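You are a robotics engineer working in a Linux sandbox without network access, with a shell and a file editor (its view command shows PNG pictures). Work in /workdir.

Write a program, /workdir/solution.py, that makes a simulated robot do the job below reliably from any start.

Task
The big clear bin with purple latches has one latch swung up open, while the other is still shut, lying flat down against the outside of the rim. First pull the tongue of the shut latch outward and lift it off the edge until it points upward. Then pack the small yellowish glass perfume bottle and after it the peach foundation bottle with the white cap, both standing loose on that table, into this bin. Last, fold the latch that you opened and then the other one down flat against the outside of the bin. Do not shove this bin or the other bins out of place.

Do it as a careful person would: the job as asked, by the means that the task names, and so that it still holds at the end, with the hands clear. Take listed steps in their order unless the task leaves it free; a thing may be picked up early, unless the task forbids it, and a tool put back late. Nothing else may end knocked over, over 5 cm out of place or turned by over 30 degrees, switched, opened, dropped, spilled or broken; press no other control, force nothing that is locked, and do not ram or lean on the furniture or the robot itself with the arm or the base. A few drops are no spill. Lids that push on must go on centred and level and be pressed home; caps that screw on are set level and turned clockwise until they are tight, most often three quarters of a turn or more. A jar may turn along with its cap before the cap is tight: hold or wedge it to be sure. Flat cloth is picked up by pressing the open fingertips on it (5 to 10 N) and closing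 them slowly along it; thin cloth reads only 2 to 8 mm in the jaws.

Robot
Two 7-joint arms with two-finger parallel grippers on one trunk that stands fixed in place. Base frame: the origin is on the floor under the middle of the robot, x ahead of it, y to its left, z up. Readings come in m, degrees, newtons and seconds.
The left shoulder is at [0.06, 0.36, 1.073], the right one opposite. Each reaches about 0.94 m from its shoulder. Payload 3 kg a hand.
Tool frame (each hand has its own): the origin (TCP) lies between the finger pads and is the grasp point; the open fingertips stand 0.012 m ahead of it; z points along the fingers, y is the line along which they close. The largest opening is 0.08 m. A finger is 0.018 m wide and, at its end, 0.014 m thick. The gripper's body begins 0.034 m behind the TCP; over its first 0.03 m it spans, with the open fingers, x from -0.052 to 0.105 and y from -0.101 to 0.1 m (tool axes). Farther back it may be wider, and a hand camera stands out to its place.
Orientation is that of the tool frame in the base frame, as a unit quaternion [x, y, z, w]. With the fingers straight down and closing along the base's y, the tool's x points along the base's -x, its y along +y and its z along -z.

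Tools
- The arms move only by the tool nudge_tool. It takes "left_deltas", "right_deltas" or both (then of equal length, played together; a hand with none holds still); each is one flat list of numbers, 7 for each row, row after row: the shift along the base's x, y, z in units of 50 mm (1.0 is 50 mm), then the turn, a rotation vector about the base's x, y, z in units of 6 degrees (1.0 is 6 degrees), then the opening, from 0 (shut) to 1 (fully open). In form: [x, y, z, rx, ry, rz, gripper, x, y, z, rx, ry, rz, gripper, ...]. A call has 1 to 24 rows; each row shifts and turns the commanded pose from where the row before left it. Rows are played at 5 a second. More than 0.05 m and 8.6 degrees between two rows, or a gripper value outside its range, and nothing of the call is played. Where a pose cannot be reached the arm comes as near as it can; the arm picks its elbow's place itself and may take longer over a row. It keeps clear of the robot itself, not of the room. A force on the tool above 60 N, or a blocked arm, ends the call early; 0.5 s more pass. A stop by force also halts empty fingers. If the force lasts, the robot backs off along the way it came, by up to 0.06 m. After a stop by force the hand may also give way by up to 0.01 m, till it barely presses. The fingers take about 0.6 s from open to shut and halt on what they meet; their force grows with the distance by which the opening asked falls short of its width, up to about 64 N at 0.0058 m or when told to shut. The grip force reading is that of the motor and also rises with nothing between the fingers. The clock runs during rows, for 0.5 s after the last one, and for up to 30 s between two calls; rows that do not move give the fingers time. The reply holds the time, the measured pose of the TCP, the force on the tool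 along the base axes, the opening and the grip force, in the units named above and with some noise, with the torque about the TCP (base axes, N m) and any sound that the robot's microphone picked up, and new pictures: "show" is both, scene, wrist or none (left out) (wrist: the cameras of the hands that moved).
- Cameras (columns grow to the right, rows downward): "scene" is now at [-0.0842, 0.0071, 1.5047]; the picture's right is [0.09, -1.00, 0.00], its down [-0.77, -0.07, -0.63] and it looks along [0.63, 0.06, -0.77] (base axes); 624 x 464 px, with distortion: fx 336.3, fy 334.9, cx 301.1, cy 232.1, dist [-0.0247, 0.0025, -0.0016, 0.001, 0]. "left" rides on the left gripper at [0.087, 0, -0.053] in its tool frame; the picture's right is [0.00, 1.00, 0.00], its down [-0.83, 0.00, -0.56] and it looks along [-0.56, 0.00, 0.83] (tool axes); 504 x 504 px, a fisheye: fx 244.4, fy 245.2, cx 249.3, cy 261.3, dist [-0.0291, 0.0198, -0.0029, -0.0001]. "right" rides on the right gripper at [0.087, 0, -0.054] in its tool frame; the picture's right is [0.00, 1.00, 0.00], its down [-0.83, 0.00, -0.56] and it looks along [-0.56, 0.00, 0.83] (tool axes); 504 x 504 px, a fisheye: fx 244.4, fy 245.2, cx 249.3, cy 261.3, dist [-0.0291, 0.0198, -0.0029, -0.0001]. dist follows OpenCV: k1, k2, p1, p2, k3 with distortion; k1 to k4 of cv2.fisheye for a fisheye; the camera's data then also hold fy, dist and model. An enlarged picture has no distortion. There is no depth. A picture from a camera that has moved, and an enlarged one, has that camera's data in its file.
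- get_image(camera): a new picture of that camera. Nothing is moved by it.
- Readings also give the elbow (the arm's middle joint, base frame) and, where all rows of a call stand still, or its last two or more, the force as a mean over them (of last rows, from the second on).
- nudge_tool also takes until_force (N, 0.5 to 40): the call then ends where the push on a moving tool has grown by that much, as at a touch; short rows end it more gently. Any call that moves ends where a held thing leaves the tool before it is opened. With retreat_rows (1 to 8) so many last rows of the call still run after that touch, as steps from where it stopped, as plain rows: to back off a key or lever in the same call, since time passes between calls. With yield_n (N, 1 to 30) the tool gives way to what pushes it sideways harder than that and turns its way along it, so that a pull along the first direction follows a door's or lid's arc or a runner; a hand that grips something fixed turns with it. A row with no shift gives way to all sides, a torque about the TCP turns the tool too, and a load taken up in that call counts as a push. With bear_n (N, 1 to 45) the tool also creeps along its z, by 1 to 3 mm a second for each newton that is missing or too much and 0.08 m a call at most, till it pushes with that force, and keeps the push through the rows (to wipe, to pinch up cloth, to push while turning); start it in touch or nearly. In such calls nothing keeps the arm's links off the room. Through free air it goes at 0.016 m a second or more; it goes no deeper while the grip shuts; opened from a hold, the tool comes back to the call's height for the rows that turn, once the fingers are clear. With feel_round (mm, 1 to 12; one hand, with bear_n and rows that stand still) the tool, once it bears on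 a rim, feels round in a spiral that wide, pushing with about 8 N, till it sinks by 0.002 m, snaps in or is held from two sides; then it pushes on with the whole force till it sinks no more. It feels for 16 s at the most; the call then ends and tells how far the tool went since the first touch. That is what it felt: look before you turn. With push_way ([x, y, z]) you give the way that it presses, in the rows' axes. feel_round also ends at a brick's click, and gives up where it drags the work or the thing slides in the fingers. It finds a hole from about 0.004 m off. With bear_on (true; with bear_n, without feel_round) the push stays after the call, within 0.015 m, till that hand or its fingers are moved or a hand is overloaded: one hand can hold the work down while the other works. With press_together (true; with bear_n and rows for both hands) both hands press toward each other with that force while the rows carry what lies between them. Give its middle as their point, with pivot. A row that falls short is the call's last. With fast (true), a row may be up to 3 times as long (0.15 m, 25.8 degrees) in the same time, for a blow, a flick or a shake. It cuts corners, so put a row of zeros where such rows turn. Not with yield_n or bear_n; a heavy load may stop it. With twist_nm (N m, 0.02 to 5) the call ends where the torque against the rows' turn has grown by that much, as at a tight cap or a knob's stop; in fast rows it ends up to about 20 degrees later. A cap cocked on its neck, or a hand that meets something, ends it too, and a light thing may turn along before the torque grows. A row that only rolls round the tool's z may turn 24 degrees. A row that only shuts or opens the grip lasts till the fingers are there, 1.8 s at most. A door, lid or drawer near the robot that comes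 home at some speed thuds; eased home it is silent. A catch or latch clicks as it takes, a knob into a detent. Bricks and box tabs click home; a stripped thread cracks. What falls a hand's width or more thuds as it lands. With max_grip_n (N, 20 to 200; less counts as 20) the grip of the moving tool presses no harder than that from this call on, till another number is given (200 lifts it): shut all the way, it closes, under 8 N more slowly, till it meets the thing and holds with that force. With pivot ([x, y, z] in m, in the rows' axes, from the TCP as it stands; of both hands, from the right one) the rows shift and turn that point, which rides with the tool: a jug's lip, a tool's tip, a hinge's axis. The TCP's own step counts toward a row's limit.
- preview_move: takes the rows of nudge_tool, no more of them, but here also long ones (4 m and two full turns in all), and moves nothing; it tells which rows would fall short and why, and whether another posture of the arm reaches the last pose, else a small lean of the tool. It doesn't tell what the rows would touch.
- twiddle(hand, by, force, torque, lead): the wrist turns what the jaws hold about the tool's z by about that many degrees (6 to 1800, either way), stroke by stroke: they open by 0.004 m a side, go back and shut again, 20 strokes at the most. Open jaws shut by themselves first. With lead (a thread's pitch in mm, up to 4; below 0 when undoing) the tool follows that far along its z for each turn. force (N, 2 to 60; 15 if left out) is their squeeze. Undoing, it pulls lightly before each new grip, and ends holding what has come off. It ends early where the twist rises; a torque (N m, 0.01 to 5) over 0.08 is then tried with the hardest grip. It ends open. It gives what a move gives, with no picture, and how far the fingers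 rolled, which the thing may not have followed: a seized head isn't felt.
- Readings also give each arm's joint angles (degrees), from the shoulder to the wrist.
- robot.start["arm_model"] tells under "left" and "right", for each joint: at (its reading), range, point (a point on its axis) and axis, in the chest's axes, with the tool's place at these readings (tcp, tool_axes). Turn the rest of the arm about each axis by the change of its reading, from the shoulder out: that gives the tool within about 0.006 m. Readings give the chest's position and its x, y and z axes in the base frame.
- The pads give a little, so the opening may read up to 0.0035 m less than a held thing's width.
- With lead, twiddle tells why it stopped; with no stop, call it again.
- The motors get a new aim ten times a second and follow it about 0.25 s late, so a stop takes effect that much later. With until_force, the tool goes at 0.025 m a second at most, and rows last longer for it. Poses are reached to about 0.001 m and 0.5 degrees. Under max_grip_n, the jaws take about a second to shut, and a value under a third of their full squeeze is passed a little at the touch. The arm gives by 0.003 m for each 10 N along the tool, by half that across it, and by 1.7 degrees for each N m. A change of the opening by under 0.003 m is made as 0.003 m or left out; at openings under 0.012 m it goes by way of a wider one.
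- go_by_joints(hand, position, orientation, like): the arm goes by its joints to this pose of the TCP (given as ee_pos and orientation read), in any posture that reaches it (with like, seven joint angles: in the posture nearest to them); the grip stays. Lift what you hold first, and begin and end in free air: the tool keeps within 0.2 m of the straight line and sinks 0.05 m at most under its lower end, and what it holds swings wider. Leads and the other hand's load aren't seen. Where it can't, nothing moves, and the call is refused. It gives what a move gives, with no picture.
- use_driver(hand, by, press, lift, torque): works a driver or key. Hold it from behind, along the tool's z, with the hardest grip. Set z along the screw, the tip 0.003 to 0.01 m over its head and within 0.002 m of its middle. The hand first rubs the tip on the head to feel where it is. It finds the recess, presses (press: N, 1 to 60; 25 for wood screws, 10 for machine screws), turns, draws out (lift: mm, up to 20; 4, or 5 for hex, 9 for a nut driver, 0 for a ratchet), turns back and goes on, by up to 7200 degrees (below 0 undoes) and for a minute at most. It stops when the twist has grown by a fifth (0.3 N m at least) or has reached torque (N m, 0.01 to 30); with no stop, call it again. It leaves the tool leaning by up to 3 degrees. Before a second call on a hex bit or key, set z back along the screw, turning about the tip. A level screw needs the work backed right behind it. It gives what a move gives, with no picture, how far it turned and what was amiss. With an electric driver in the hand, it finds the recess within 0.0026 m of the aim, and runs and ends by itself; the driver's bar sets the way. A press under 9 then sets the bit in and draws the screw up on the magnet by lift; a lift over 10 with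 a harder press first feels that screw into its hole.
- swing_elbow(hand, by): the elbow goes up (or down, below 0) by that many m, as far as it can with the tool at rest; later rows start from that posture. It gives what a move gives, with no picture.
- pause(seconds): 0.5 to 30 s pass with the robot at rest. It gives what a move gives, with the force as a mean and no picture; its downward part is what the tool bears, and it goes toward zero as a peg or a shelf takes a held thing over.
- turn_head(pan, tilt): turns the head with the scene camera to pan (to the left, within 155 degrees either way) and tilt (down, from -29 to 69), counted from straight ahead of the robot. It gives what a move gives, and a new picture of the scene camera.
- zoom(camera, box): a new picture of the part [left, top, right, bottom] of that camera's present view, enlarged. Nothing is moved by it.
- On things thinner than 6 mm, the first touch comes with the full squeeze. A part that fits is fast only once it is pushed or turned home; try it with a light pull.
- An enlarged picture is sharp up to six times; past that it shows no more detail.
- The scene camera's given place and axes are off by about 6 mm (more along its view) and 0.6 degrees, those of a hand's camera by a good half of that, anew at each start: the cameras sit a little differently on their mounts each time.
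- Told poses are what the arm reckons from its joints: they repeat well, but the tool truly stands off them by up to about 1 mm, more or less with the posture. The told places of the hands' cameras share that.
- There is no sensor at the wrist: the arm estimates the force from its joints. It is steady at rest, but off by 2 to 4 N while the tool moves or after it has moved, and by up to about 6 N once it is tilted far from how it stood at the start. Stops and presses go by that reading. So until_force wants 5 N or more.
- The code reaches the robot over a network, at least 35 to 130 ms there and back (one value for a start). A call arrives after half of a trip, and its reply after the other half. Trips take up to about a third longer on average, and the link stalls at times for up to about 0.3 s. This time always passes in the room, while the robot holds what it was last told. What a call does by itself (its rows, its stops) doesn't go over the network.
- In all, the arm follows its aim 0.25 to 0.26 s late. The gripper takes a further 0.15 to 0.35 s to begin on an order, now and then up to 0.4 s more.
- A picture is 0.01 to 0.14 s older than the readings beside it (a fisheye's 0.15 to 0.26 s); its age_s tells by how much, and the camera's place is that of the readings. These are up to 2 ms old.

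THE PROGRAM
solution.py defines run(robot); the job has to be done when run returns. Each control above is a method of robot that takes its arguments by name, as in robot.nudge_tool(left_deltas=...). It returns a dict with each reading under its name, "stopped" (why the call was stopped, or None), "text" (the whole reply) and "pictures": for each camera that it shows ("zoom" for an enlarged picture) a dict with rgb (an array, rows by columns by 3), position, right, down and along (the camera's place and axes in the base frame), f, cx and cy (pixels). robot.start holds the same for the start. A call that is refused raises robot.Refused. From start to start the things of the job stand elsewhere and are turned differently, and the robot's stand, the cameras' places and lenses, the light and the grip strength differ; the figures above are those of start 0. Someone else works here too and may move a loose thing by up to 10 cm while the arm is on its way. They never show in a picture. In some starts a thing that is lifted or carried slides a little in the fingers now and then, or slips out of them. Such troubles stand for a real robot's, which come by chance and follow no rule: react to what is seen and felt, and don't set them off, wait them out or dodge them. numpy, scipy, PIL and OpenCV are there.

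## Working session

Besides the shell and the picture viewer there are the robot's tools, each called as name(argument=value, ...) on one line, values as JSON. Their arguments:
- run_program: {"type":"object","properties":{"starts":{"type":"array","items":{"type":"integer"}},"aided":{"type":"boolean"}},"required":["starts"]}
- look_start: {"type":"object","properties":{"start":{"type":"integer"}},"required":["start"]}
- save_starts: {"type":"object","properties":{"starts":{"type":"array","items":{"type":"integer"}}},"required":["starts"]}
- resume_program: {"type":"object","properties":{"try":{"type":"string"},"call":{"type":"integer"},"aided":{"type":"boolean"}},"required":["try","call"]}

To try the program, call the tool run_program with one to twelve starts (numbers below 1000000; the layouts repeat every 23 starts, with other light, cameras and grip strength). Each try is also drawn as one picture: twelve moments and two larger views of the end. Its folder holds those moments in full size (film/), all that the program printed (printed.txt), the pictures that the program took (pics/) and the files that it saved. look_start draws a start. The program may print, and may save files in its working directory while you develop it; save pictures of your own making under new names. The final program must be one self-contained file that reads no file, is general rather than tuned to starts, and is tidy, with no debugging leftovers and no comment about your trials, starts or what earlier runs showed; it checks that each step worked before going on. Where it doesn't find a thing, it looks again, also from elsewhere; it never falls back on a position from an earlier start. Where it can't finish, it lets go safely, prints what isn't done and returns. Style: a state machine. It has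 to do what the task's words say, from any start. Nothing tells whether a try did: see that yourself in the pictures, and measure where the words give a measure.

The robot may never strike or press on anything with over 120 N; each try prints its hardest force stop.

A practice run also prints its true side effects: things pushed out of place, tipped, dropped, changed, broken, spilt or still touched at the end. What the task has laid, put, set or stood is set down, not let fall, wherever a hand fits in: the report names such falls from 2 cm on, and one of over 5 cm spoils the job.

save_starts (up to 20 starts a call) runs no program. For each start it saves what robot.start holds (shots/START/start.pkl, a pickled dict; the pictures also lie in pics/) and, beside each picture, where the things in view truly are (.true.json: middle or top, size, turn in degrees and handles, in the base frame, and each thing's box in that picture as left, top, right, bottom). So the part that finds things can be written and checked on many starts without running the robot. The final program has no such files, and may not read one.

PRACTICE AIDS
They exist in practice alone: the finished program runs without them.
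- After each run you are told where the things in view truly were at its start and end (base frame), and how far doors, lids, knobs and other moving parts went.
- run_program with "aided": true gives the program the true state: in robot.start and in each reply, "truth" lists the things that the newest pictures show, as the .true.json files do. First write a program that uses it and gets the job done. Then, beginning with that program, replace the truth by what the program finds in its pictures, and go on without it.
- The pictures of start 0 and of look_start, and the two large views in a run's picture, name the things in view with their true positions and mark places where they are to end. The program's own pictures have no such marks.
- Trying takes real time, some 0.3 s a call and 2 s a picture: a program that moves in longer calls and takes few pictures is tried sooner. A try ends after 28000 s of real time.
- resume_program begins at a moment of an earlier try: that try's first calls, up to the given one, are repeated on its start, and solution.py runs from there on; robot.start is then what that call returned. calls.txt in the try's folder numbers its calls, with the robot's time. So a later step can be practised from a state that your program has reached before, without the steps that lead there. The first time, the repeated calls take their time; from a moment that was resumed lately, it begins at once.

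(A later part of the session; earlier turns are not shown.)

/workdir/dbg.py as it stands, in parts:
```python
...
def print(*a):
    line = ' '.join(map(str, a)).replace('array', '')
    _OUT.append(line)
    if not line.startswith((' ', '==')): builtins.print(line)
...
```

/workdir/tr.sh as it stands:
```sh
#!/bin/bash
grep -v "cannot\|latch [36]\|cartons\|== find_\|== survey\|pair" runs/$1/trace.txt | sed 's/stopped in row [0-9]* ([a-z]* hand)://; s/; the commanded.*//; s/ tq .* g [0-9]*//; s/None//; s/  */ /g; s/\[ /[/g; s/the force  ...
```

```bash
cd /workdir && ./tr.sh 074_start2314 | head -34; echo; ./tr.sh 074_start2318 | head -22
```

```text
 find perf 3 (1, ([0.673, -0.475, 0.782])) 0.77 [([1., -1., -0.])]
 find foun 3 (1, ([0.709, -0.231, 0.796])) 0.88 [([-1., -0., -0.])]
 find perf 3 (1, ([0.672, -0.474, 0.782])) 0.84 [([-0., -0., -0.])]
 right True [0.634 -0.475 0.829] to [0.633 -0.474 0.829] lean 50 w 60.1 [-0.4 0.8 0.5] 
 right True [0.668 -0.475 0.798] to [0.668 -0.474 0.799] lean 50 w 60.1 [-0.4 -0.2 0. ] 
 right True [0.668 -0.475 0.798] to [0.668 -0.474 0.799] lean 50 w 36.5 [-0.3 -0.3 -0.1] 
 right False [0.702 -0.475 0.801] to [0.768 -0.474 0.801] lean 50 w 36.5 [-2.2 1.5 -0.8] touch
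STOOD [0.1 0. 0. ]
== pick t=140
 find perf 3 (1, ([0.705, -0.475, 0.782])) 0.83 [([-1., 1., -0.])]
== pull_out t=157
 right True [0.666 -0.475 0.832] to [0.666 -0.475 0.832] lean 50 w 59.5 [-1.3 0.2 -0.3] 
 right True [0.701 -0.475 0.802] to [0.701 -0.475 0.802] lean 50 w 59.5 [-1.6 -0.1 -0.2] 
 right True [0.701 -0.475 0.802] to [0.701 -0.475 0.802] lean 50 w 36.8 [-1.7 0. -0.3] 
 find perf 3 (1, ([0.645, -0.439, 0.782])) 0.82 [([1., -0., -0.])]
== pick t=203
 find perf 3 (1, ([0.645, -0.439, 0.782])) 0.84 [([1., -0., -0.])]
 right True [0.644 -0.439 0.851] to [0.645 -0.439 0.852] lean 12 w 61.7 [0. -0.9 0.7] 
 find perf 1 (1, ([0.645, -0.438, 0.782])) 0.84 [([1., 1., -0.])]
 right True [0.644 -0.439 0.801] to [0.645 -0.439 0.802] lean 12 w 61.7 [-0.4 -1.3 1. ] 
 right True [0.644 -0.439 0.801] to [0.645 -0.439 0.802] lean 12 w 36.3 [-0.5 -1.2 0.9] 
== set_aside t=241
 right True [0.45 -0.064 0.782] to [0.45 -0.063 0.782] lean 12 w 36.0 [-0.3 0.1 -1.1] 
SET_ASIDE: there is nothing under the bottle
 right False [0.609 -0.063 0.801] to [0.607 -0.063 0.782] lean 12 w 36.0 [-0.8 -0.2 -0.1] touch
 right False [0.609 -0.063 0.801] to [0.607 -0.063 0.782] lean 12 w 36.0 [0.3 0. -1.5] touch
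 elbow [0.1059, -0.191, 1.349] [-0.1321, -0.447, 1.322] [10.9, -51.3, -36.8, 129.1, -28.0, 95.2, -16.9] 
 find perf 3 (1, ([0.608, -0.065, 0.782])) 0.65 [([-1., -2., -0.])]
 find foun 3 (1, ([0.709, -0.231, 0.796])) 0.89 [([-1., -0., -0.])]
== pick t=287
 find perf 3 (1, ([0.609, -0.064, 0.782])) 0.75 [([-0., -1., -0.])]
 left True [0.608 -0.063 0.851] to [0.609 -0.064 0.852] lean 0 w 60.1 [1.6 0.4 1.9] 
 find perf 1 (1, ([0.611, -0.064, 0.782])) 0.90 [([2., -1., -0.])]
 left True [0.608 -0.063 0.802] to [0.609 -0.064 0.802] lean 0 w 60.1 [0.8 -0.6 1.9] 

 find perf 3 (1, ([0.837, -0.3 , 0.79 ])) 0.88 [([1., 0., -1.])]
 find foun 3 (1, ([0.671, -0.249, 0.804])) 0.78 [([-0., -1., -1.])]
 find perf 3 (1, ([0.836, -0.299, 0.79 ])) 0.77 [([0., 1., -1.])]
 right False [0.824 -0.262 0.842] to [0.823 -0.262 0.837] lean 50 w 60.0 [-2.2 1. 0.1] touch
PICK: the right hand did not get through: touch
 find perf 3 (1, ([0.836, -0.299, 0.79 ])) 0.86 [([0., 1., -1.])]
 find foun 3 (1, ([0.671, -0.248, 0.804])) 0.79 [([0., -0., -1.])]
== pick t=142
 find perf 3 (1, ([0.836, -0.299, 0.79 ])) 0.78 [([0., 1., -1.])]
 right True [0.835 -0.299 0.881] to [0.836 -0.299 0.88 ] lean 0 w 44.0 [0.2 0.7 1.1] 
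 find perf 1 (1, ([0.836, -0.301, 0.79 ])) 0.88 [([0., -1., -1.])]
 right True [0.835 -0.3 0.831] to [0.836 -0.299 0.83 ] lean 0 w 44.0 [-0.9 1.5 -0.7] 
 right True [0.835 -0.3 0.831] to [0.836 -0.299 0.83 ] lean 0 w 32.1 [-0.9 1.4 -0.7] 
== set_aside t=177
 right True [0.45 -0.046 0.81 ] to [0.45 -0.047 0.81 ] lean 0 w 31.5 [-0.1 0.3 -0.1] 
SET_ASIDE: there is nothing under the bottle
 right False [0.611 -0.047 0.834] to [0.609 -0.047 0.81 ] lean 0 w 31.5 [-0.8 1.5 0.6] touch
 right False [0.61 -0.047 0.834] to [0.609 -0.047 0.81 ] lean 0 w 31.5 [0.2 1.8 0.6] touch
 find perf 3 (1, ([0.607, -0.046, 0.79 ])) 0.87 [([-2., -1., -1.])]
 find foun 3 (1, ([0.671, -0.248, 0.804])) 0.78 [([0., -0., -1.])]
== pick t=226
 find perf 3 (1, ([0.609, -0.046, 0.79 ])) 0.91 [([0., -1., -1.])]
```

```bash
cd /workdir && grep -n get_image runs/074_start2314/calls.txt | sed -n 22,40p | cut -c1-60 | tr '\n' ';'; python3 - <<'EOF'
import cv2, glob, numpy as np
f = [x for x in sorted(glob.glob('/workdir/runs/074_start2314/pics/*.png')) if 'scene' not in x]
print([x[-13:] for x in f[24:42]])
ims = [cv2.imread(f[i])[60:400, 80:420] for i in (26, 29, 31, 33)]
cv2.imwrite('/workdir/v/o.png', np.hstack([cv2.resize(i, (400, 400)) for i in ims]))
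EOF
```

```text
94:94 99.9 s get_image;98:98 102.6 s get_image;102:102 108.7 s get_image;106:106 111.6 s get_image;110:110 114.6 s get_image;124:124 145.9 s get_image;128:128 148.9 s get_image;132:132 152.0 s get_image;136:136 156.9 s get_image;149:149 192.4 s get_image;153:153 195.3 s get_image;157:157 198.3 s get_image;161:161 203.4 s get_image;165:165 209.6 s get_image;169:169 212.5 s get_image;173:173 215.4 s get_image;177:177 220.4 s get_image;182:182 232.7 s get_image;201:201 281.9 s get_image;['115_right.png', '120_right.png', '124_right.png', '129_right.png', '146_right.png', '150_right.png', '155_right.png', '159_right.png', '175_right.png', '180_right.png', '184_right.png', '188_right.png', '193_right.png', '197_right.png', '202_right.png', '206_right.png', '212_right.png', '234_right.png']
```

View /workdir/v/o.png

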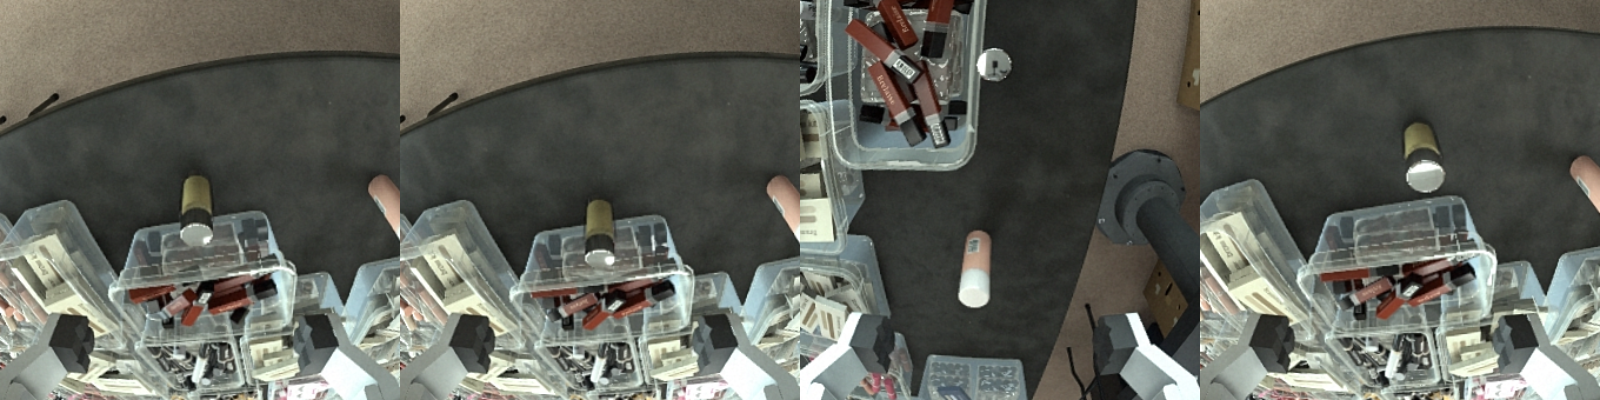

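```bash
cd /workdir && export OMP_NUM_THREADS=1 && cat src/*.py > solution.py && python3 lint.py && rm -rf src_v10 && cp -r src src_v10 && cp solution.py solution_clean_v10.py && python3 - <<'EOF'
import random
random.seed(1010)
for L in ((18, 2, 5, 9, 10, 12, 13, 14, 15, 16, 18, 20), (17, 19, 21, 22, 0, 1, 3, 4, 6, 7, 8, 11)):
    print([random.randrange(5000, 43000) * 23 + l for l in L])
EOF
```

```text
1833 lines
[487296, 920393, 240378, 734077, 769544, 736288, 362723, 329834, 773321, 422986, 276110, 883588]
[876800, 651839, 520373, 982559, 335271, 705779, 834834, 670224, 896707, 230145, 136651, 910167]
```

run_program(starts=[487296,920393,240378,734077,769544,736288,362723,329834,773321,422986,276110,883588])

```text
start 487296: the program ran to its end; ended at 487 s after 349 calls; force stops 0; side effects: none; picture: runs/075_start487296/film.png
truly, at the start (base frame, m): purple bin latch middle [0.722, 0.104, 0.914], turned to 0.0 degrees (shut 0.0, open 180.0); slim perfume bottle middle [0.836, -0.3, 0.791], turned -16.0 degrees; brow kit bin middle [0.718, 0.292, 0.836], turned 1.0 degrees; peach foundation bottle middle [0.671, -0.248, 0.805], turned 68.0 degrees; purple bin latch middle [0.713, 0.48, 0.931], turned to 180.0 degrees (shut 0.0, open 180.0)
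truly, at the end (base frame, m): purple bin latch middle [0.722, 0.107, 0.914], turned to 0.0 degrees (shut 0.0, open 180.0); slim perfume bottle middle [0.74, 0.353, 0.843], turned -34.0 degrees; brow kit bin middle [0.717, 0.295, 0.836], turned 2.0 degrees; peach foundation bottle middle [0.672, 0.355, 0.857], turned -119.0 degrees; purple bin latch middle [0.712, 0.483, 0.914], turned to 0.0 degrees (shut 0.0, open 180.0); wand concealer bag middle [0.363, 0.754, 0.84], turned 165.0 degrees; wand concealer bag middle [0.402, 0.855, 0.896], turned 0.0 degrees; wand concealer bag middle [0.524, 0.776, 0.903], turned -23.0 degrees; wand concealer bag middle [0.487, 0.755, 0.847], turned 1.0 degrees; lip balm bag middle [0.226, 0.701, 0.793], turned -178.0 degrees; wand concealer bag middle [0.163, 0.81, 0.842], turned 14.0 degrees
truly, parts that move: purple bin latch turns from 0 (shut) to 180 (open) degrees: 0 at the start, 0 to 0 on the way, 0 at the end; purple bin latch turns from 0 (shut) to 180 (open) degrees: 180 at the start, 180 to 180 on the way, 180 at the end; purple bin latch turns from 0 (shut) to 180 (open) degrees: 0 at the start, 0 to 0.1 on the way, 0.1 at the end; purple bin latch turns from 0 (shut) to 180 (open) degrees: 180 at the start, 180 to 180 on the way, 180 at the end; purple bin latch turns from 0 (shut) to 180 (open) degrees: 14.6 at the start, 0 to 180 on the way, 0 at the end; purple bin latch turns from 0 (shut) to 180 (open) degrees: 180 at the start, 180 to 180 on the way, 180 at the end; purple bin latch turns from 0 (shut) to 180 (open) degrees: 14.3 at the start, 14.3 to 14.3 on the way, 14.3 at the end; purple bin latch turns from 0 (shut) to 180 (open) degrees: 180 at the start, -0 to 180 on the way, 0 at the end
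Done.

start 920393: the program ran to its end; ended at 371 s after 294 calls; force stops 0; side effects: none; picture: runs/075_start920393/film.png
truly, at the start (base frame, m): purple bin latch middle [0.502, -0.427, 0.917], turned to 0.0 degrees (shut 0.0, open 180.0); slim perfume bottle middle [0.391, -0.733, 0.794], turned -149.0 degrees; brow kit bin middle [0.645, -0.305, 0.839], turned -50.0 degrees; peach foundation bottle middle [0.252, -0.697, 0.808], turned -75.0 degrees; purple bin latch middle [0.789, -0.184, 0.934], turned to 180.0 degrees (shut 0.0, open 180.0); navy brow kit middle [0.593, -0.391, 0.831], turned 58.0 degrees; mascara bag middle [0.547, -0.319, 0.807], turned 37.0 degrees
truly, at the end (base frame, m): purple bin latch middle [0.503, -0.425, 0.917], turned to 0.0 degrees (shut 0.0, open 180.0); slim perfume bottle middle [0.705, -0.29, 0.846], turned -80.0 degrees; brow kit bin middle [0.646, -0.303, 0.839], turned -50.0 degrees; peach foundation bottle middle [0.669, -0.23, 0.86], turned -16.0 degrees; purple bin latch middle [0.789, -0.181, 0.917], turned to 0.0 degrees (shut 0.0, open 180.0)
truly, parts that move: purple bin latch turns from 0 (shut) to 180 (open) degrees: 0 at the start, 0 to 0.5 on the way, 0.5 at the end; purple bin latch turns from 0 (shut) to 180 (open) degrees: 180 at the start, 180 to 180 on the way, 180 at the end; purple bin latch turns from 0 (shut) to 180 (open) degrees: 23.5 at the start, 23.5 to 123.1 on the way, 123.1 at the end; purple bin latch turns from 0 (shut) to 180 (open) degrees: 180 at the start, 180 to 180 on the way, 180 at the end; purple bin latch turns from 0 (shut) to 180 (open) degrees: 180 at the start, 0 to 180 on the way, 0 at the end; purple bin latch turns from 0 (shut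) to 180 (open) degrees: 180 at the start, 180 to 180 on the way, 180 at the end; purple bin latch turns from 0 (shut) to 180 (open) degrees: 180 at the start, 180 to 180 on the way, 180 at the end; purple bin latch turns from 0 (shut) to 180 (open) degrees: 10.8 at the start, 10.8 to 10.8 on the way, 10.8 at the end
Done.

start 240378: the program ran to its end; ended at 510 s after 378 calls; force stops 0; side effects: none; picture: runs/075_start240378/film.png
truly, at the start (base frame, m): purple bin latch middle [0.726, 0.125, 0.91], turned to 0.0 degrees (shut 0.0, open 180.0); slim perfume bottle middle [0.792, -0.26, 0.786], turned -115.0 degrees; brow kit bin middle [0.71, 0.313, 0.831], turned 5.0 degrees; peach foundation bottle middle [0.833, -0.167, 0.8], turned 17.0 degrees; purple bin latch middle [0.694, 0.5, 0.927], turned to 180.0 degrees (shut 0.0, open 180.0); cream brow kit middle [0.664, 0.374, 0.787], turned 112.0 degrees
truly, at the end (base frame, m): purple bin latch middle [0.724, 0.127, 0.91], turned to 0.0 degrees (shut 0.0, open 180.0); slim perfume bottle middle [0.731, 0.371, 0.838], turned 63.0 degrees; brow kit bin middle [0.708, 0.315, 0.831], turned 5.0 degrees; peach foundation bottle middle [0.661, 0.377, 0.852], turned 84.0 degrees; purple bin latch middle [0.693, 0.502, 0.91], turned to 0.0 degrees (shut 0.0, open 180.0); wand concealer bag middle [0.488, 0.784, 0.899], turned -19.0 degrees; wand concealer bag middle [0.329, 0.752, 0.836], turned 168.0 degrees; wand concealer bag middle [0.362, 0.856, 0.892], turned 3.0 degrees; wand concealer bag middle [0.453, 0.761, 0.843], turned 4.0 degrees; wand concealer bag middle [0.333, 0.877, 0.858], turned 180.0 degrees
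truly, parts that move: purple bin latch turns from 0 (shut) to 180 (open) degrees: 0 at the start, 0 to 0 on the way, 0 at the end; purple bin latch turns from 0 (shut) to 180 (open) degrees: 180 at the start, 180 to 180 on the way, 180 at the end; purple bin latch turns from 0 (shut) to 180 (open) degrees: -0 at the start, -0 to 0.2 on the way, 0.2 at the end; purple bin latch turns from 0 (shut) to 180 (open) degrees: 16.1 at the start, 16.1 to 16.1 on the way, 16.1 at the end; purple bin latch turns from 0 (shut) to 180 (open) degrees: 180 at the start, 11.6 to 180 on the way, 11.6 at the end; purple bin latch turns from 0 (shut) to 180 (open) degrees: 11.4 at the start, 11.4 to 180 on the way, 12.5 at the end; purple bin latch turns from 0 (shut) to 180 (open) degrees: 10.5 at the start, 10.5 to 10.5 on the way, 10.5 at the end; purple bin latch turns from 0 (shut) to 180 (open) degrees: -0 at the start, -0 to -0 on the way, 0 at the end
Done.

start 734077: the program ran to its end; ended at 479 s after 346 calls; force stops 0; side effects: none; picture: runs/075_start734077/film.png
truly, at the start (base frame, m): purple bin latch middle [0.681, 0.113, 0.918], turned to 0.0 degrees (shut 0.0, open 180.0); slim perfume bottle middle [0.733, -0.344, 0.795], turned 109.0 degrees; brow kit bin middle [0.694, 0.3, 0.84], turned -4.0 degrees; peach foundation bottle middle [0.669, -0.122, 0.809], turned -54.0 degrees; purple bin latch middle [0.708, 0.488, 0.935], turned to 180.0 degrees (shut 0.0, open 180.0)
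truly, at the end (base frame, m): purple bin latch middle [0.681, 0.114, 0.918], turned to 0.0 degrees (shut 0.0, open 180.0); slim perfume bottle middle [0.728, 0.353, 0.847], turned -148.0 degrees; brow kit bin middle [0.695, 0.302, 0.84], turned -4.0 degrees; peach foundation bottle middle [0.658, 0.369, 0.861], turned -15.0 degrees; purple bin latch middle [0.708, 0.489, 0.918], turned to 0.0 degrees (shut 0.0, open 180.0); wand concealer bag middle [0.444, 0.737, 0.845], turned 156.0 degrees; wand concealer bag middle [0.497, 0.832, 0.9], turned -8.0 degrees; lip balm bag middle [0.301, 0.703, 0.797], turned 174.0 degrees; lip balm bag middle [0.236, 0.725, 0.799], turned -55.0 degrees
truly, parts that move: purple bin latch turns from 0 (shut) to 180 (open) degrees: 0 at the start, 0 to 1.2 on the way, 1.2 at the end; purple bin latch turns from 0 (shut) to 180 (open) degrees: 180 at the start, 180 to 180 on the way, 180 at the end; purple bin latch turns from 0 (shut) to 180 (open) degrees: 180 at the start, -0 to 180 on the way, 0 at the end; purple bin latch turns from 0 (shut) to 180 (open) degrees: 23.7 at the start, 0 to 23.7 on the way, 0 at the end; purple bin latch turns from 0 (shut) to 180 (open) degrees: 180 at the start, 11.9 to 180 on the way, 11.9 at the end; purple bin latch turns from 0 (shut) to 180 (open) degrees: 124.2 at the start, -0 to 180 on the way, 0 at the end
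Done.

start 769544: the program ran to its end; ended at 459 s after 343 calls; force stops 0; side effects: none; picture: runs/075_start769544/film.png
truly, at the start (base frame, m): purple bin latch middle [0.642, 0.02, 0.899], turned to 0.0 degrees (shut 0.0, open 180.0); slim perfume bottle middle [0.709, -0.191, 0.775], turned -105.0 degrees; brow kit bin middle [0.636, 0.208, 0.82], turned 2.0 degrees; peach foundation bottle middle [0.587, -0.37, 0.789], turned -44.0 degrees; purple bin latch middle [0.63, 0.396, 0.916], turned to 180.0 degrees (shut 0.0, open 180.0); white brow kit middle [0.884, -0.17, 0.796], turned 95.0 degrees; white brow kit middle [0.926, -0.168, 0.818], turned 66.0 degrees; cream brow kit middle [0.879, -0.164, 0.778], turned -97.0 degrees; navy brow kit middle [0.67, 0.114, 0.812], turned 110.0 degrees; blush lip balm middle [0.905, 0.027, 0.823], turned 160.0 degrees; blush lip balm middle [0.881, 0.057, 0.823], turned -9.0 degrees; white brow kit middle [0.933, -0.208, 0.79], turned 77.0 degrees; mascara bag middle [0.586, 0.123, 0.788], turned 89.0 degrees
truly, at the end (base frame, m): purple bin latch middle [0.643, 0.023, 0.899], turned to 0.0 degrees (shut 0.0, open 180.0); slim perfume bottle middle [0.663, 0.265, 0.827], turned -43.0 degrees; brow kit bin middle [0.636, 0.211, 0.82], turned 2.0 degrees; peach foundation bottle middle [0.592, 0.271, 0.841], turned -8.0 degrees; purple bin latch middle [0.629, 0.399, 0.899], turned to 0.0 degrees (shut 0.0, open 180.0); wand concealer bag middle [0.442, 0.795, 0.881], turned -5.0 degrees; wand concealer bag middle [0.394, 0.697, 0.825], turned 159.0 degrees; wand concealer bag middle [0.556, 0.706, 0.888], turned -28.0 degrees; wand concealer bag middle [0.2, 0.771, 0.827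], turned 9.0 degrees; wand concealer bag middle [0.417, 0.82, 0.847], turned 171.0 degrees
truly, parts that move: purple bin latch turns from 0 (shut) to 180 (open) degrees: 0 at the start, 0 to 0.2 on the way, 0.2 at the end; purple bin latch turns from 0 (shut) to 180 (open) degrees: 180 at the start, 180 to 180 on the way, 180 at the end; purple bin latch turns from 0 (shut) to 180 (open) degrees: 22.7 at the start, 0 to 180 on the way, 0 at the end; purple bin latch turns from 0 (shut) to 180 (open) degrees: 180 at the start, 5.3 to 180 on the way, 5.3 at the end; purple bin latch turns from 0 (shut) to 180 (open) degrees: 180 at the start, 180 to 180 on the way, 180 at the end; purple bin latch turns from 0 (shut) to 180 (open) degrees: 11 at the start, 3.7 to 11 on the way, 3.7 at the end; purple bin latch turns from 0 (shut) to 180 (open) degrees: 180 at the start, -0 to 180 on the way, 0 at the end; purple bin latch turns from 0 (shut) to 180 (open) degrees: -0 at the start, -0 to -0 on the way, -0 at the end
Done.

start 736288: the program ran to its end; ended at 516 s after 377 calls; force stops 0; side effects: none; picture: runs/075_start736288/film.png
truly, at the start (base frame, m): purple bin latch middle [0.757, 0.0, 0.915], turned to 0.0 degrees (shut 0.0, open 180.0); slim perfume bottle middle [0.621, -0.497, 0.792], turned 75.0 degrees; brow kit bin middle [0.768, 0.187, 0.837], turned -4.0 degrees; peach foundation bottle middle [0.719, -0.408, 0.806], turned -81.0 degrees; purple bin latch middle [0.78, 0.375, 0.932], turned to 180.0 degrees (shut 0.0, open 180.0); cream brow kit middle [0.732, 0.254, 0.793], turned 104.0 degrees
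truly, at the end (base frame, m): purple bin latch middle [0.758, 0.001, 0.915], turned to 0.0 degrees (shut 0.0, open 180.0); slim perfume bottle middle [0.802, 0.241, 0.844], turned 75.0 degrees; brow kit bin middle [0.769, 0.189, 0.837], turned -3.0 degrees; peach foundation bottle middle [0.735, 0.253, 0.858], turned -54.0 degrees; purple bin latch middle [0.78, 0.377, 0.915], turned to 0.0 degrees (shut 0.0, open 180.0); wand concealer bag middle [0.504, 0.776, 0.897], turned -5.0 degrees; wand concealer bag middle [0.455, 0.678, 0.841], turned 159.0 degrees; lip balm bag middle [0.315, 0.637, 0.794], turned 177.0 degrees; wand concealer bag middle [0.321, 0.711, 0.799], turned -92.0 degrees; wand concealer bag middle [0.36, 0.718, 0.802], turned -53.0 degrees; wand concealer bag middle [0.478, 0.801, 0.863], turned 171.0 degrees; bagged bin middle [0.244, 0.716, 0.804], turned -4.0 degrees
truly, parts that move: purple bin latch turns from 0 (shut) to 180 (open) degrees: 0 at the start, 0 to 0.3 on the way, 0.3 at the end; purple bin latch turns from 0 (shut) to 180 (open) degrees: 180 at the start, 180 to 180 on the way, 180 at the end; purple bin latch turns from 0 (shut) to 180 (open) degrees: 180 at the start, 180 to 180 on the way, 180 at the end; purple bin latch turns from 0 (shut) to 180 (open) degrees: 22.2 at the start, 0 to 119 on the way, 0 at the end; purple bin latch turns from 0 (shut) to 180 (open) degrees: 180 at the start, -0 to 180 on the way, 0 at the end; purple bin latch turns from 0 (shut) to 180 (open) degrees: 180 at the start, -0 to 180 on the way, 0 at the end
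Done.

start 362723: the program ran to its end; ended at 413 s after 315 calls; force stops 0; side effects: none; picture: runs/075_start362723/film.png
truly, at the start (base frame, m): purple bin latch middle [0.691, 0.099, 0.916], turned to 0.0 degrees (shut 0.0, open 180.0); slim perfume bottle middle [0.718, 0.002, 0.793], turned 134.0 degrees; brow kit bin middle [0.674, 0.286, 0.838], turned 5.0 degrees; peach foundation bottle middle [0.547, -0.059, 0.807], turned 6.0 degrees; purple bin latch middle [0.657, 0.474, 0.933], turned to 180.0 degrees (shut 0.0, open 180.0)
truly, at the end (base frame, m): purple bin latch middle [0.692, 0.099, 0.916], turned to 0.0 degrees (shut 0.0, open 180.0); slim perfume bottle middle [0.697, 0.342, 0.845], turned 61.0 degrees; brow kit bin middle [0.673, 0.286, 0.838], turned 6.0 degrees; peach foundation bottle middle [0.628, 0.343, 0.859], turned 44.0 degrees; purple bin latch middle [0.655, 0.473, 0.916], turned to 0.0 degrees (shut 0.0, open 180.0)
truly, parts that move: purple bin latch turns from 0 (shut) to 180 (open) degrees: 0 at the start, 0 to 0 on the way, 0 at the end; purple bin latch turns from 0 (shut) to 180 (open) degrees: 180 at the start, 180 to 180 on the way, 180 at the end; purple bin latch turns from 0 (shut) to 180 (open) degrees: 0.1 at the start, 0.1 to 0.1 on the way, 0.1 at the end; purple bin latch turns from 0 (shut) to 180 (open) degrees: 28.4 at the start, 12.2 to 180 on the way, 12.2 at the end; purple bin latch turns from 0 (shut) to 180 (open) degrees: 180 at the start, 180 to 180 on the way, 180 at the end; purple bin latch turns from 0 (shut) to 180 (open) degrees: 180 at the start, 180 to 180 on the way, 180 at the end; purple bin latch turns from 0 (shut) to 180 (open) degrees: 11.2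 at the start, -0 to 11.2 on the way, -0 at the end; purple bin latch turns from 0 (shut) to 180 (open) degrees: 180 at the start, 180 to 180 on the way, 180 at the end
Done.

start 329834: the program ran to its end; ended at 495 s after 374 calls; force stops 0; side effects: none; picture: runs/075_start329834/film.png
truly, at the start (base frame, m): purple bin latch middle [0.706, 0.068, 0.906], turned to 0.0 degrees (shut 0.0, open 180.0); slim perfume bottle middle [0.672, -0.474, 0.782], turned 1.0 degrees; brow kit bin middle [0.704, 0.256, 0.827], turned 1.0 degrees; peach foundation bottle middle [0.71, -0.231, 0.796], turned 167.0 degrees; purple bin latch middle [0.702, 0.444, 0.923], turned to 180.0 degrees (shut 0.0, open 180.0); cream brow kit middle [0.663, 0.32, 0.783], turned 108.0 degrees; mascara bag middle [0.649, 0.338, 0.759], turned 91.0 degrees; cream brow kit middle [0.734, 0.31, 0.783], turned 112.0 degrees; wand concealer bag middle [0.517, 0.742, 0.894], turned -24.0 degrees; navy brow kit middle [0.737, 0.162, 0.819], turned 109.0 degrees; mascara bag middle [0.652, 0.172, 0.795], turned 88.0 degrees; silver mascara middle [0.877, 0.431, 0.857], turned 20.0 degrees; mascara bag middle [0.758, 0.34, 0.759], turned 91.0 degrees
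truly, at the end (base frame, m): purple bin latch middle [0.706, 0.062, 0.906], turned to 0.0 degrees (shut 0.0, open 180.0); slim perfume bottle middle [0.739, 0.307, 0.834], turned 52.0 degrees; brow kit bin middle [0.709, 0.25, 0.827], turned -1.0 degrees; peach foundation bottle middle [0.669, 0.319, 0.848], turned -176.0 degrees; purple bin latch middle [0.713, 0.438, 0.906], turned to 0.0 degrees (shut 0.0, open 180.0)
truly, parts that move: purple bin latch turns from 0 (shut) to 180 (open) degrees: 0 at the start, 0 to 0 on the way, 0 at the end; purple bin latch turns from 0 (shut) to 180 (open) degrees: 180 at the start, 180 to 180 on the way, 180 at the end; purple bin latch turns from 0 (shut) to 180 (open) degrees: 0 at the start, 0 to 0.2 on the way, 0.2 at the end; purple bin latch turns from 0 (shut) to 180 (open) degrees: 180 at the start, 180 to 180 on the way, 180 at the end; purple bin latch turns from 0 (shut) to 180 (open) degrees: 23.1 at the start, 23.1 to 23.1 on the way, 23.1 at the end; purple bin latch turns from 0 (shut) to 180 (open) degrees: 180 at the start, 180 to 180 on the way, 180 at the end; purple bin latch turns from 0 (shut) to 180 (open) degrees: 121.6 at the start, 121.6 to 121.6 on the way, 121.6 at the end; purple bin latch turns from 0 (shut) to 180 (open) degrees: 180 at the start, 180 to 180 on the way, 180 at the end
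Done.

start 773321: the program ran to its end; ended at 485 s after 369 calls; force stops 0; side effects: none; picture: runs/075_start773321/film.png
truly, at the start (base frame, m): purple bin latch middle [0.654, 0.014, 0.911], turned to 0.0 degrees (shut 0.0, open 180.0); slim perfume bottle middle [0.564, -0.407, 0.787], turned -80.0 degrees; brow kit bin middle [0.67, 0.201, 0.832], turned -5.0 degrees; peach foundation bottle middle [0.765, -0.323, 0.801], turned -171.0 degrees; purple bin latch middle [0.685, 0.388, 0.928], turned to 180.0 degrees (shut 0.0, open 180.0); cream brow kit middle [0.635, 0.269, 0.788], turned 103.0 degrees; mascara bag middle [0.61, 0.122, 0.8], turned 82.0 degrees; mascara bag middle [0.622, 0.288, 0.764], turned 86.0 degrees; navy brow kit middle [0.693, 0.104, 0.824], turned 103.0 degrees
truly, at the end (base frame, m): purple bin latch middle [0.655, 0.015, 0.911], turned to 0.0 degrees (shut 0.0, open 180.0); slim perfume bottle middle [0.704, 0.254, 0.839], turned -69.0 degrees; brow kit bin middle [0.67, 0.202, 0.832], turned -5.0 degrees; peach foundation bottle middle [0.635, 0.271, 0.853], turned -82.0 degrees; purple bin latch middle [0.685, 0.389, 0.911], turned to 0.0 degrees (shut 0.0, open 180.0); wand concealer bag middle [0.588, 0.695, 0.9], turned -27.0 degrees
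truly, parts that move: purple bin latch turns from 0 (shut) to 180 (open) degrees: 0 at the start, 0 to 0.4 on the way, 0.4 at the end; purple bin latch turns from 0 (shut) to 180 (open) degrees: 180 at the start, 180 to 180 on the way, 180 at the end; purple bin latch turns from 0 (shut) to 180 (open) degrees: 23.9 at the start, 11.6 to 180 on the way, 11.6 at the end; purple bin latch turns from 0 (shut) to 180 (open) degrees: 180 at the start, -0 to 180 on the way, 0 at the end; purple bin latch turns from 0 (shut) to 180 (open) degrees: 10.4 at the start, -0 to 10.4 on the way, 0 at the end; purple bin latch turns from 0 (shut) to 180 (open) degrees: 180 at the start, 11.3 to 180 on the way, 11.3 at the end
Done.

start 422986: the program ran to its end; ended at 440 s after 342 calls; force stops 0; side effects: none; picture: runs/075_start422986/film.png
truly, at the start (base frame, m): purple bin latch middle [0.693, 0.134, 0.909], turned to 0.0 degrees (shut 0.0, open 180.0); slim perfume bottle middle [0.61, -0.303, 0.786], turned 156.0 degrees; brow kit bin middle [0.682, 0.322, 0.831], turned 3.0 degrees; peach foundation bottle middle [0.562, -0.211, 0.8], turned 1.0 degrees; purple bin latch middle [0.671, 0.509, 0.926], turned to 180.0 degrees (shut 0.0, open 180.0); cream brow kit middle [0.638, 0.384, 0.787], turned 111.0 degrees; mascara bag middle [0.623, 0.401, 0.763], turned 94.0 degrees
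truly, at the end (base frame, m): purple bin latch middle [0.694, 0.134, 0.909], turned to 0.0 degrees (shut 0.0, open 180.0); slim perfume bottle middle [0.706, 0.375, 0.838], turned -106.0 degrees; brow kit bin middle [0.682, 0.322, 0.831], turned 4.0 degrees; peach foundation bottle middle [0.638, 0.382, 0.852], turned 51.0 degrees; purple bin latch middle [0.67, 0.51, 0.909], turned to 0.0 degrees (shut 0.0, open 180.0)
truly, parts that move: purple bin latch turns from 0 (shut) to 180 (open) degrees: 0 at the start, 0 to 0 on the way, 0 at the end; purple bin latch turns from 0 (shut) to 180 (open) degrees: 180 at the start, 5.7 to 180 on the way, 5.7 at the end; purple bin latch turns from 0 (shut) to 180 (open) degrees: 0.2 at the start, -0 to 180 on the way, 0 at the end; purple bin latch turns from 0 (shut) to 180 (open) degrees: 180 at the start, 10.7 to 180 on the way, 10.7 at the end; purple bin latch turns from 0 (shut) to 180 (open) degrees: 0 at the start, 0 to 0 on the way, 0 at the end
Done.

start 276110: the program ran to its end; ended at 475 s after 349 calls; force stops 0; side effects: none; picture: runs/075_start276110/film.png
truly, at the start (base frame, m): purple bin latch middle [0.722, 0.104, 0.914], turned to 0.0 degrees (shut 0.0, open 180.0); slim perfume bottle middle [0.836, -0.3, 0.791], turned -16.0 degrees; brow kit bin middle [0.718, 0.292, 0.836], turned 1.0 degrees; peach foundation bottle middle [0.671, -0.248, 0.805], turned 68.0 degrees; purple bin latch middle [0.713, 0.48, 0.931], turned to 180.0 degrees (shut 0.0, open 180.0); mascara bag middle [0.667, 0.207, 0.804], turned 88.0 degrees; cream brow kit middle [0.676, 0.356, 0.792], turned 109.0 degrees; mascara bag middle [0.661, 0.374, 0.768], turned 92.0 degrees
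truly, at the end (base frame, m): purple bin latch middle [0.722, 0.103, 0.914], turned to 0.0 degrees (shut 0.0, open 180.0); slim perfume bottle middle [0.746, 0.345, 0.843], turned 5.0 degrees; brow kit bin middle [0.717, 0.291, 0.836], turned 1.0 degrees; peach foundation bottle middle [0.671, 0.356, 0.857], turned -98.0 degrees; purple bin latch middle [0.712, 0.479, 0.914], turned to 0.0 degrees (shut 0.0, open 180.0); wand concealer bag middle [0.363, 0.754, 0.84], turned 165.0 degrees; wand concealer bag middle [0.402, 0.855, 0.896], turned 0.0 degrees; wand concealer bag middle [0.524, 0.776, 0.903], turned -23.0 degrees; wand concealer bag middle [0.487, 0.755, 0.847], turned 1.0 degrees; lip balm bag middle [0.226, 0.701, 0.793], turned -178.0 degrees; wand concealer bag middle [0.374, 0.878, 0.862], turned 176.0 degrees
truly, parts that move: purple bin latch turns from 0 (shut) to 180 (open) degrees: 0 at the start, 0 to 0.5 on the way, 0.5 at the end; purple bin latch turns from 0 (shut) to 180 (open) degrees: 180 at the start, 11.2 to 180 on the way, 11.2 at the end; purple bin latch turns from 0 (shut) to 180 (open) degrees: 14.7 at the start, -0 to 180 on the way, 0 at the end; purple bin latch turns from 0 (shut) to 180 (open) degrees: 180 at the start, 18.6 to 180 on the way, 18.6 at the end; purple bin latch turns from 0 (shut) to 180 (open) degrees: 0 at the start, 0 to 0 on the way, 0 at the end; purple bin latch turns from 0 (shut) to 180 (open) degrees: 10.5 at the start, -0 to 10.5 on the way, 0 at the end
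Done.

start 883588: the program ran to its end; ended at 536 s after 378 calls; force stops 1, the hardest at 60 N; side effects: none; picture: runs/075_start883588/film.png
truly, at the start (base frame, m): purple bin latch middle [0.685, -0.041, 0.913], turned to 0.0 degrees (shut 0.0, open 180.0); slim perfume bottle middle [0.779, -0.357, 0.79], turned -145.0 degrees; brow kit bin middle [0.7, 0.147, 0.835], turned -4.0 degrees; peach foundation bottle middle [0.708, -0.252, 0.804], turned 55.0 degrees; purple bin latch middle [0.715, 0.334, 0.93], turned to 180.0 degrees (shut 0.0, open 180.0); cream brow kit middle [0.665, 0.214, 0.791], turned 103.0 degrees
truly, at the end (base frame, m): purple bin latch middle [0.686, -0.04, 0.913], turned to 0.0 degrees (shut 0.0, open 180.0); slim perfume bottle middle [0.737, 0.196, 0.842], turned -99.0 degrees; brow kit bin middle [0.7, 0.147, 0.835], turned -4.0 degrees; peach foundation bottle middle [0.665, 0.211, 0.856], turned 32.0 degrees; purple bin latch middle [0.714, 0.335, 0.913], turned to 0.0 degrees (shut 0.0, open 180.0); wand concealer bag middle [0.427, 0.691, 0.84], turned 163.0 degrees; lip balm bag middle [0.289, 0.643, 0.792], turned 180.0 degrees; wand concealer bag middle [0.291, 0.717, 0.797], turned -89.0 degrees; wand concealer bag middle [0.33, 0.726, 0.8], turned -50.0 degrees; wand concealer bag middle [0.588, 0.708, 0.902], turned -25.0 degrees
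truly, parts that move: purple bin latch turns from 0 (shut) to 180 (open) degrees: 0 at the start, 0 to 0.1 on the way, 0 at the end; purple bin latch turns from 0 (shut) to 180 (open) degrees: 180 at the start, 180 to 180 on the way, 180 at the end; purple bin latch turns from 0 (shut) to 180 (open) degrees: 21.4 at the start, 21.4 to 121.7 on the way, 121.7 at the end; purple bin latch turns from 0 (shut) to 180 (open) degrees: 180 at the start, 11.2 to 180 on the way, 11.2 at the end; purple bin latch turns from 0 (shut) to 180 (open) degrees: 180 at the start, 0 to 180 on the way, 0 at the end; purple bin latch turns from 0 (shut) to 180 (open) degrees: 11 at the start, -0 to 11 on the way, -0 at the end; purple bin latch turns from 0 (shut) to 180 (open) degrees: 180 at the start, 180 to 180 on the way, 180 at the end; purple bin latch turns from 0 (shut) to 180 (open) degrees: 0 at the start, 0 to 0 on the way, 0 at the end
Done.
```

```bash
cd /workdir && cmp solution.py solution_clean_v10.py && ls runs/075_start883588 && grep -in "stop\|60 N" runs/075_start883588/calls.txt | cut -c1-220 | tail -8; tail -n 75 runs/075_start883588/calls.txt | cut -c1-110 | grep -v "preview\|get_image" | head -50
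```

```text
calls.txt
film
film.png
pics
printed.txt
solution.py
306 434.1 s nudge_tool
307 435.3 s nudge_tool
309 440.6 s nudge_tool
311 441.5 s nudge_tool
312 446.7 s nudge_tool
315 448.3 s nudge_tool
316 449.5 s nudge_tool
319 451.0 s nudge_tool
320 452.2 s nudge_tool
322 456.4 s nudge_tool
323 457.9 s nudge_tool
324 462.9 s nudge_tool
325 464.4 s nudge_tool
326 466.0 s nudge_tool
327 467.6 s nudge_tool
328 469.0 s nudge_tool
329 470.6 s nudge_tool
330 471.9 s nudge_tool
332 473.3 s nudge_tool
333 476.5 s nudge_tool
336 478.0 s nudge_tool
337 479.2 s nudge_tool
340 480.7 s nudge_tool
341 481.9 s nudge_tool
343 486.7 s nudge_tool
344 492.7 s go_by_joints
346 493.5 s nudge_tool
347 497.9 s nudge_tool
350 499.4 s nudge_tool
351 500.6 s nudge_tool
354 502.2 s nudge_tool
355 503.4 s nudge_tool
357 507.6 s nudge_tool
358 509.1 s nudge_tool
359 513.9 s nudge_tool
360 515.7 s nudge_tool
361 517.0 s nudge_tool
362 518.4 s nudge_tool
363 519.5 s nudge_tool
364 521.0 s nudge_tool
365 522.4 s nudge_tool
367 523.6 s nudge_tool
368 527.0 s nudge_tool
371 528.5 s nudge_tool
372 529.7 s nudge_tool
375 531.3 s nudge_tool
376 532.5 s nudge_tool
378 536.4 s nudge_tool
```

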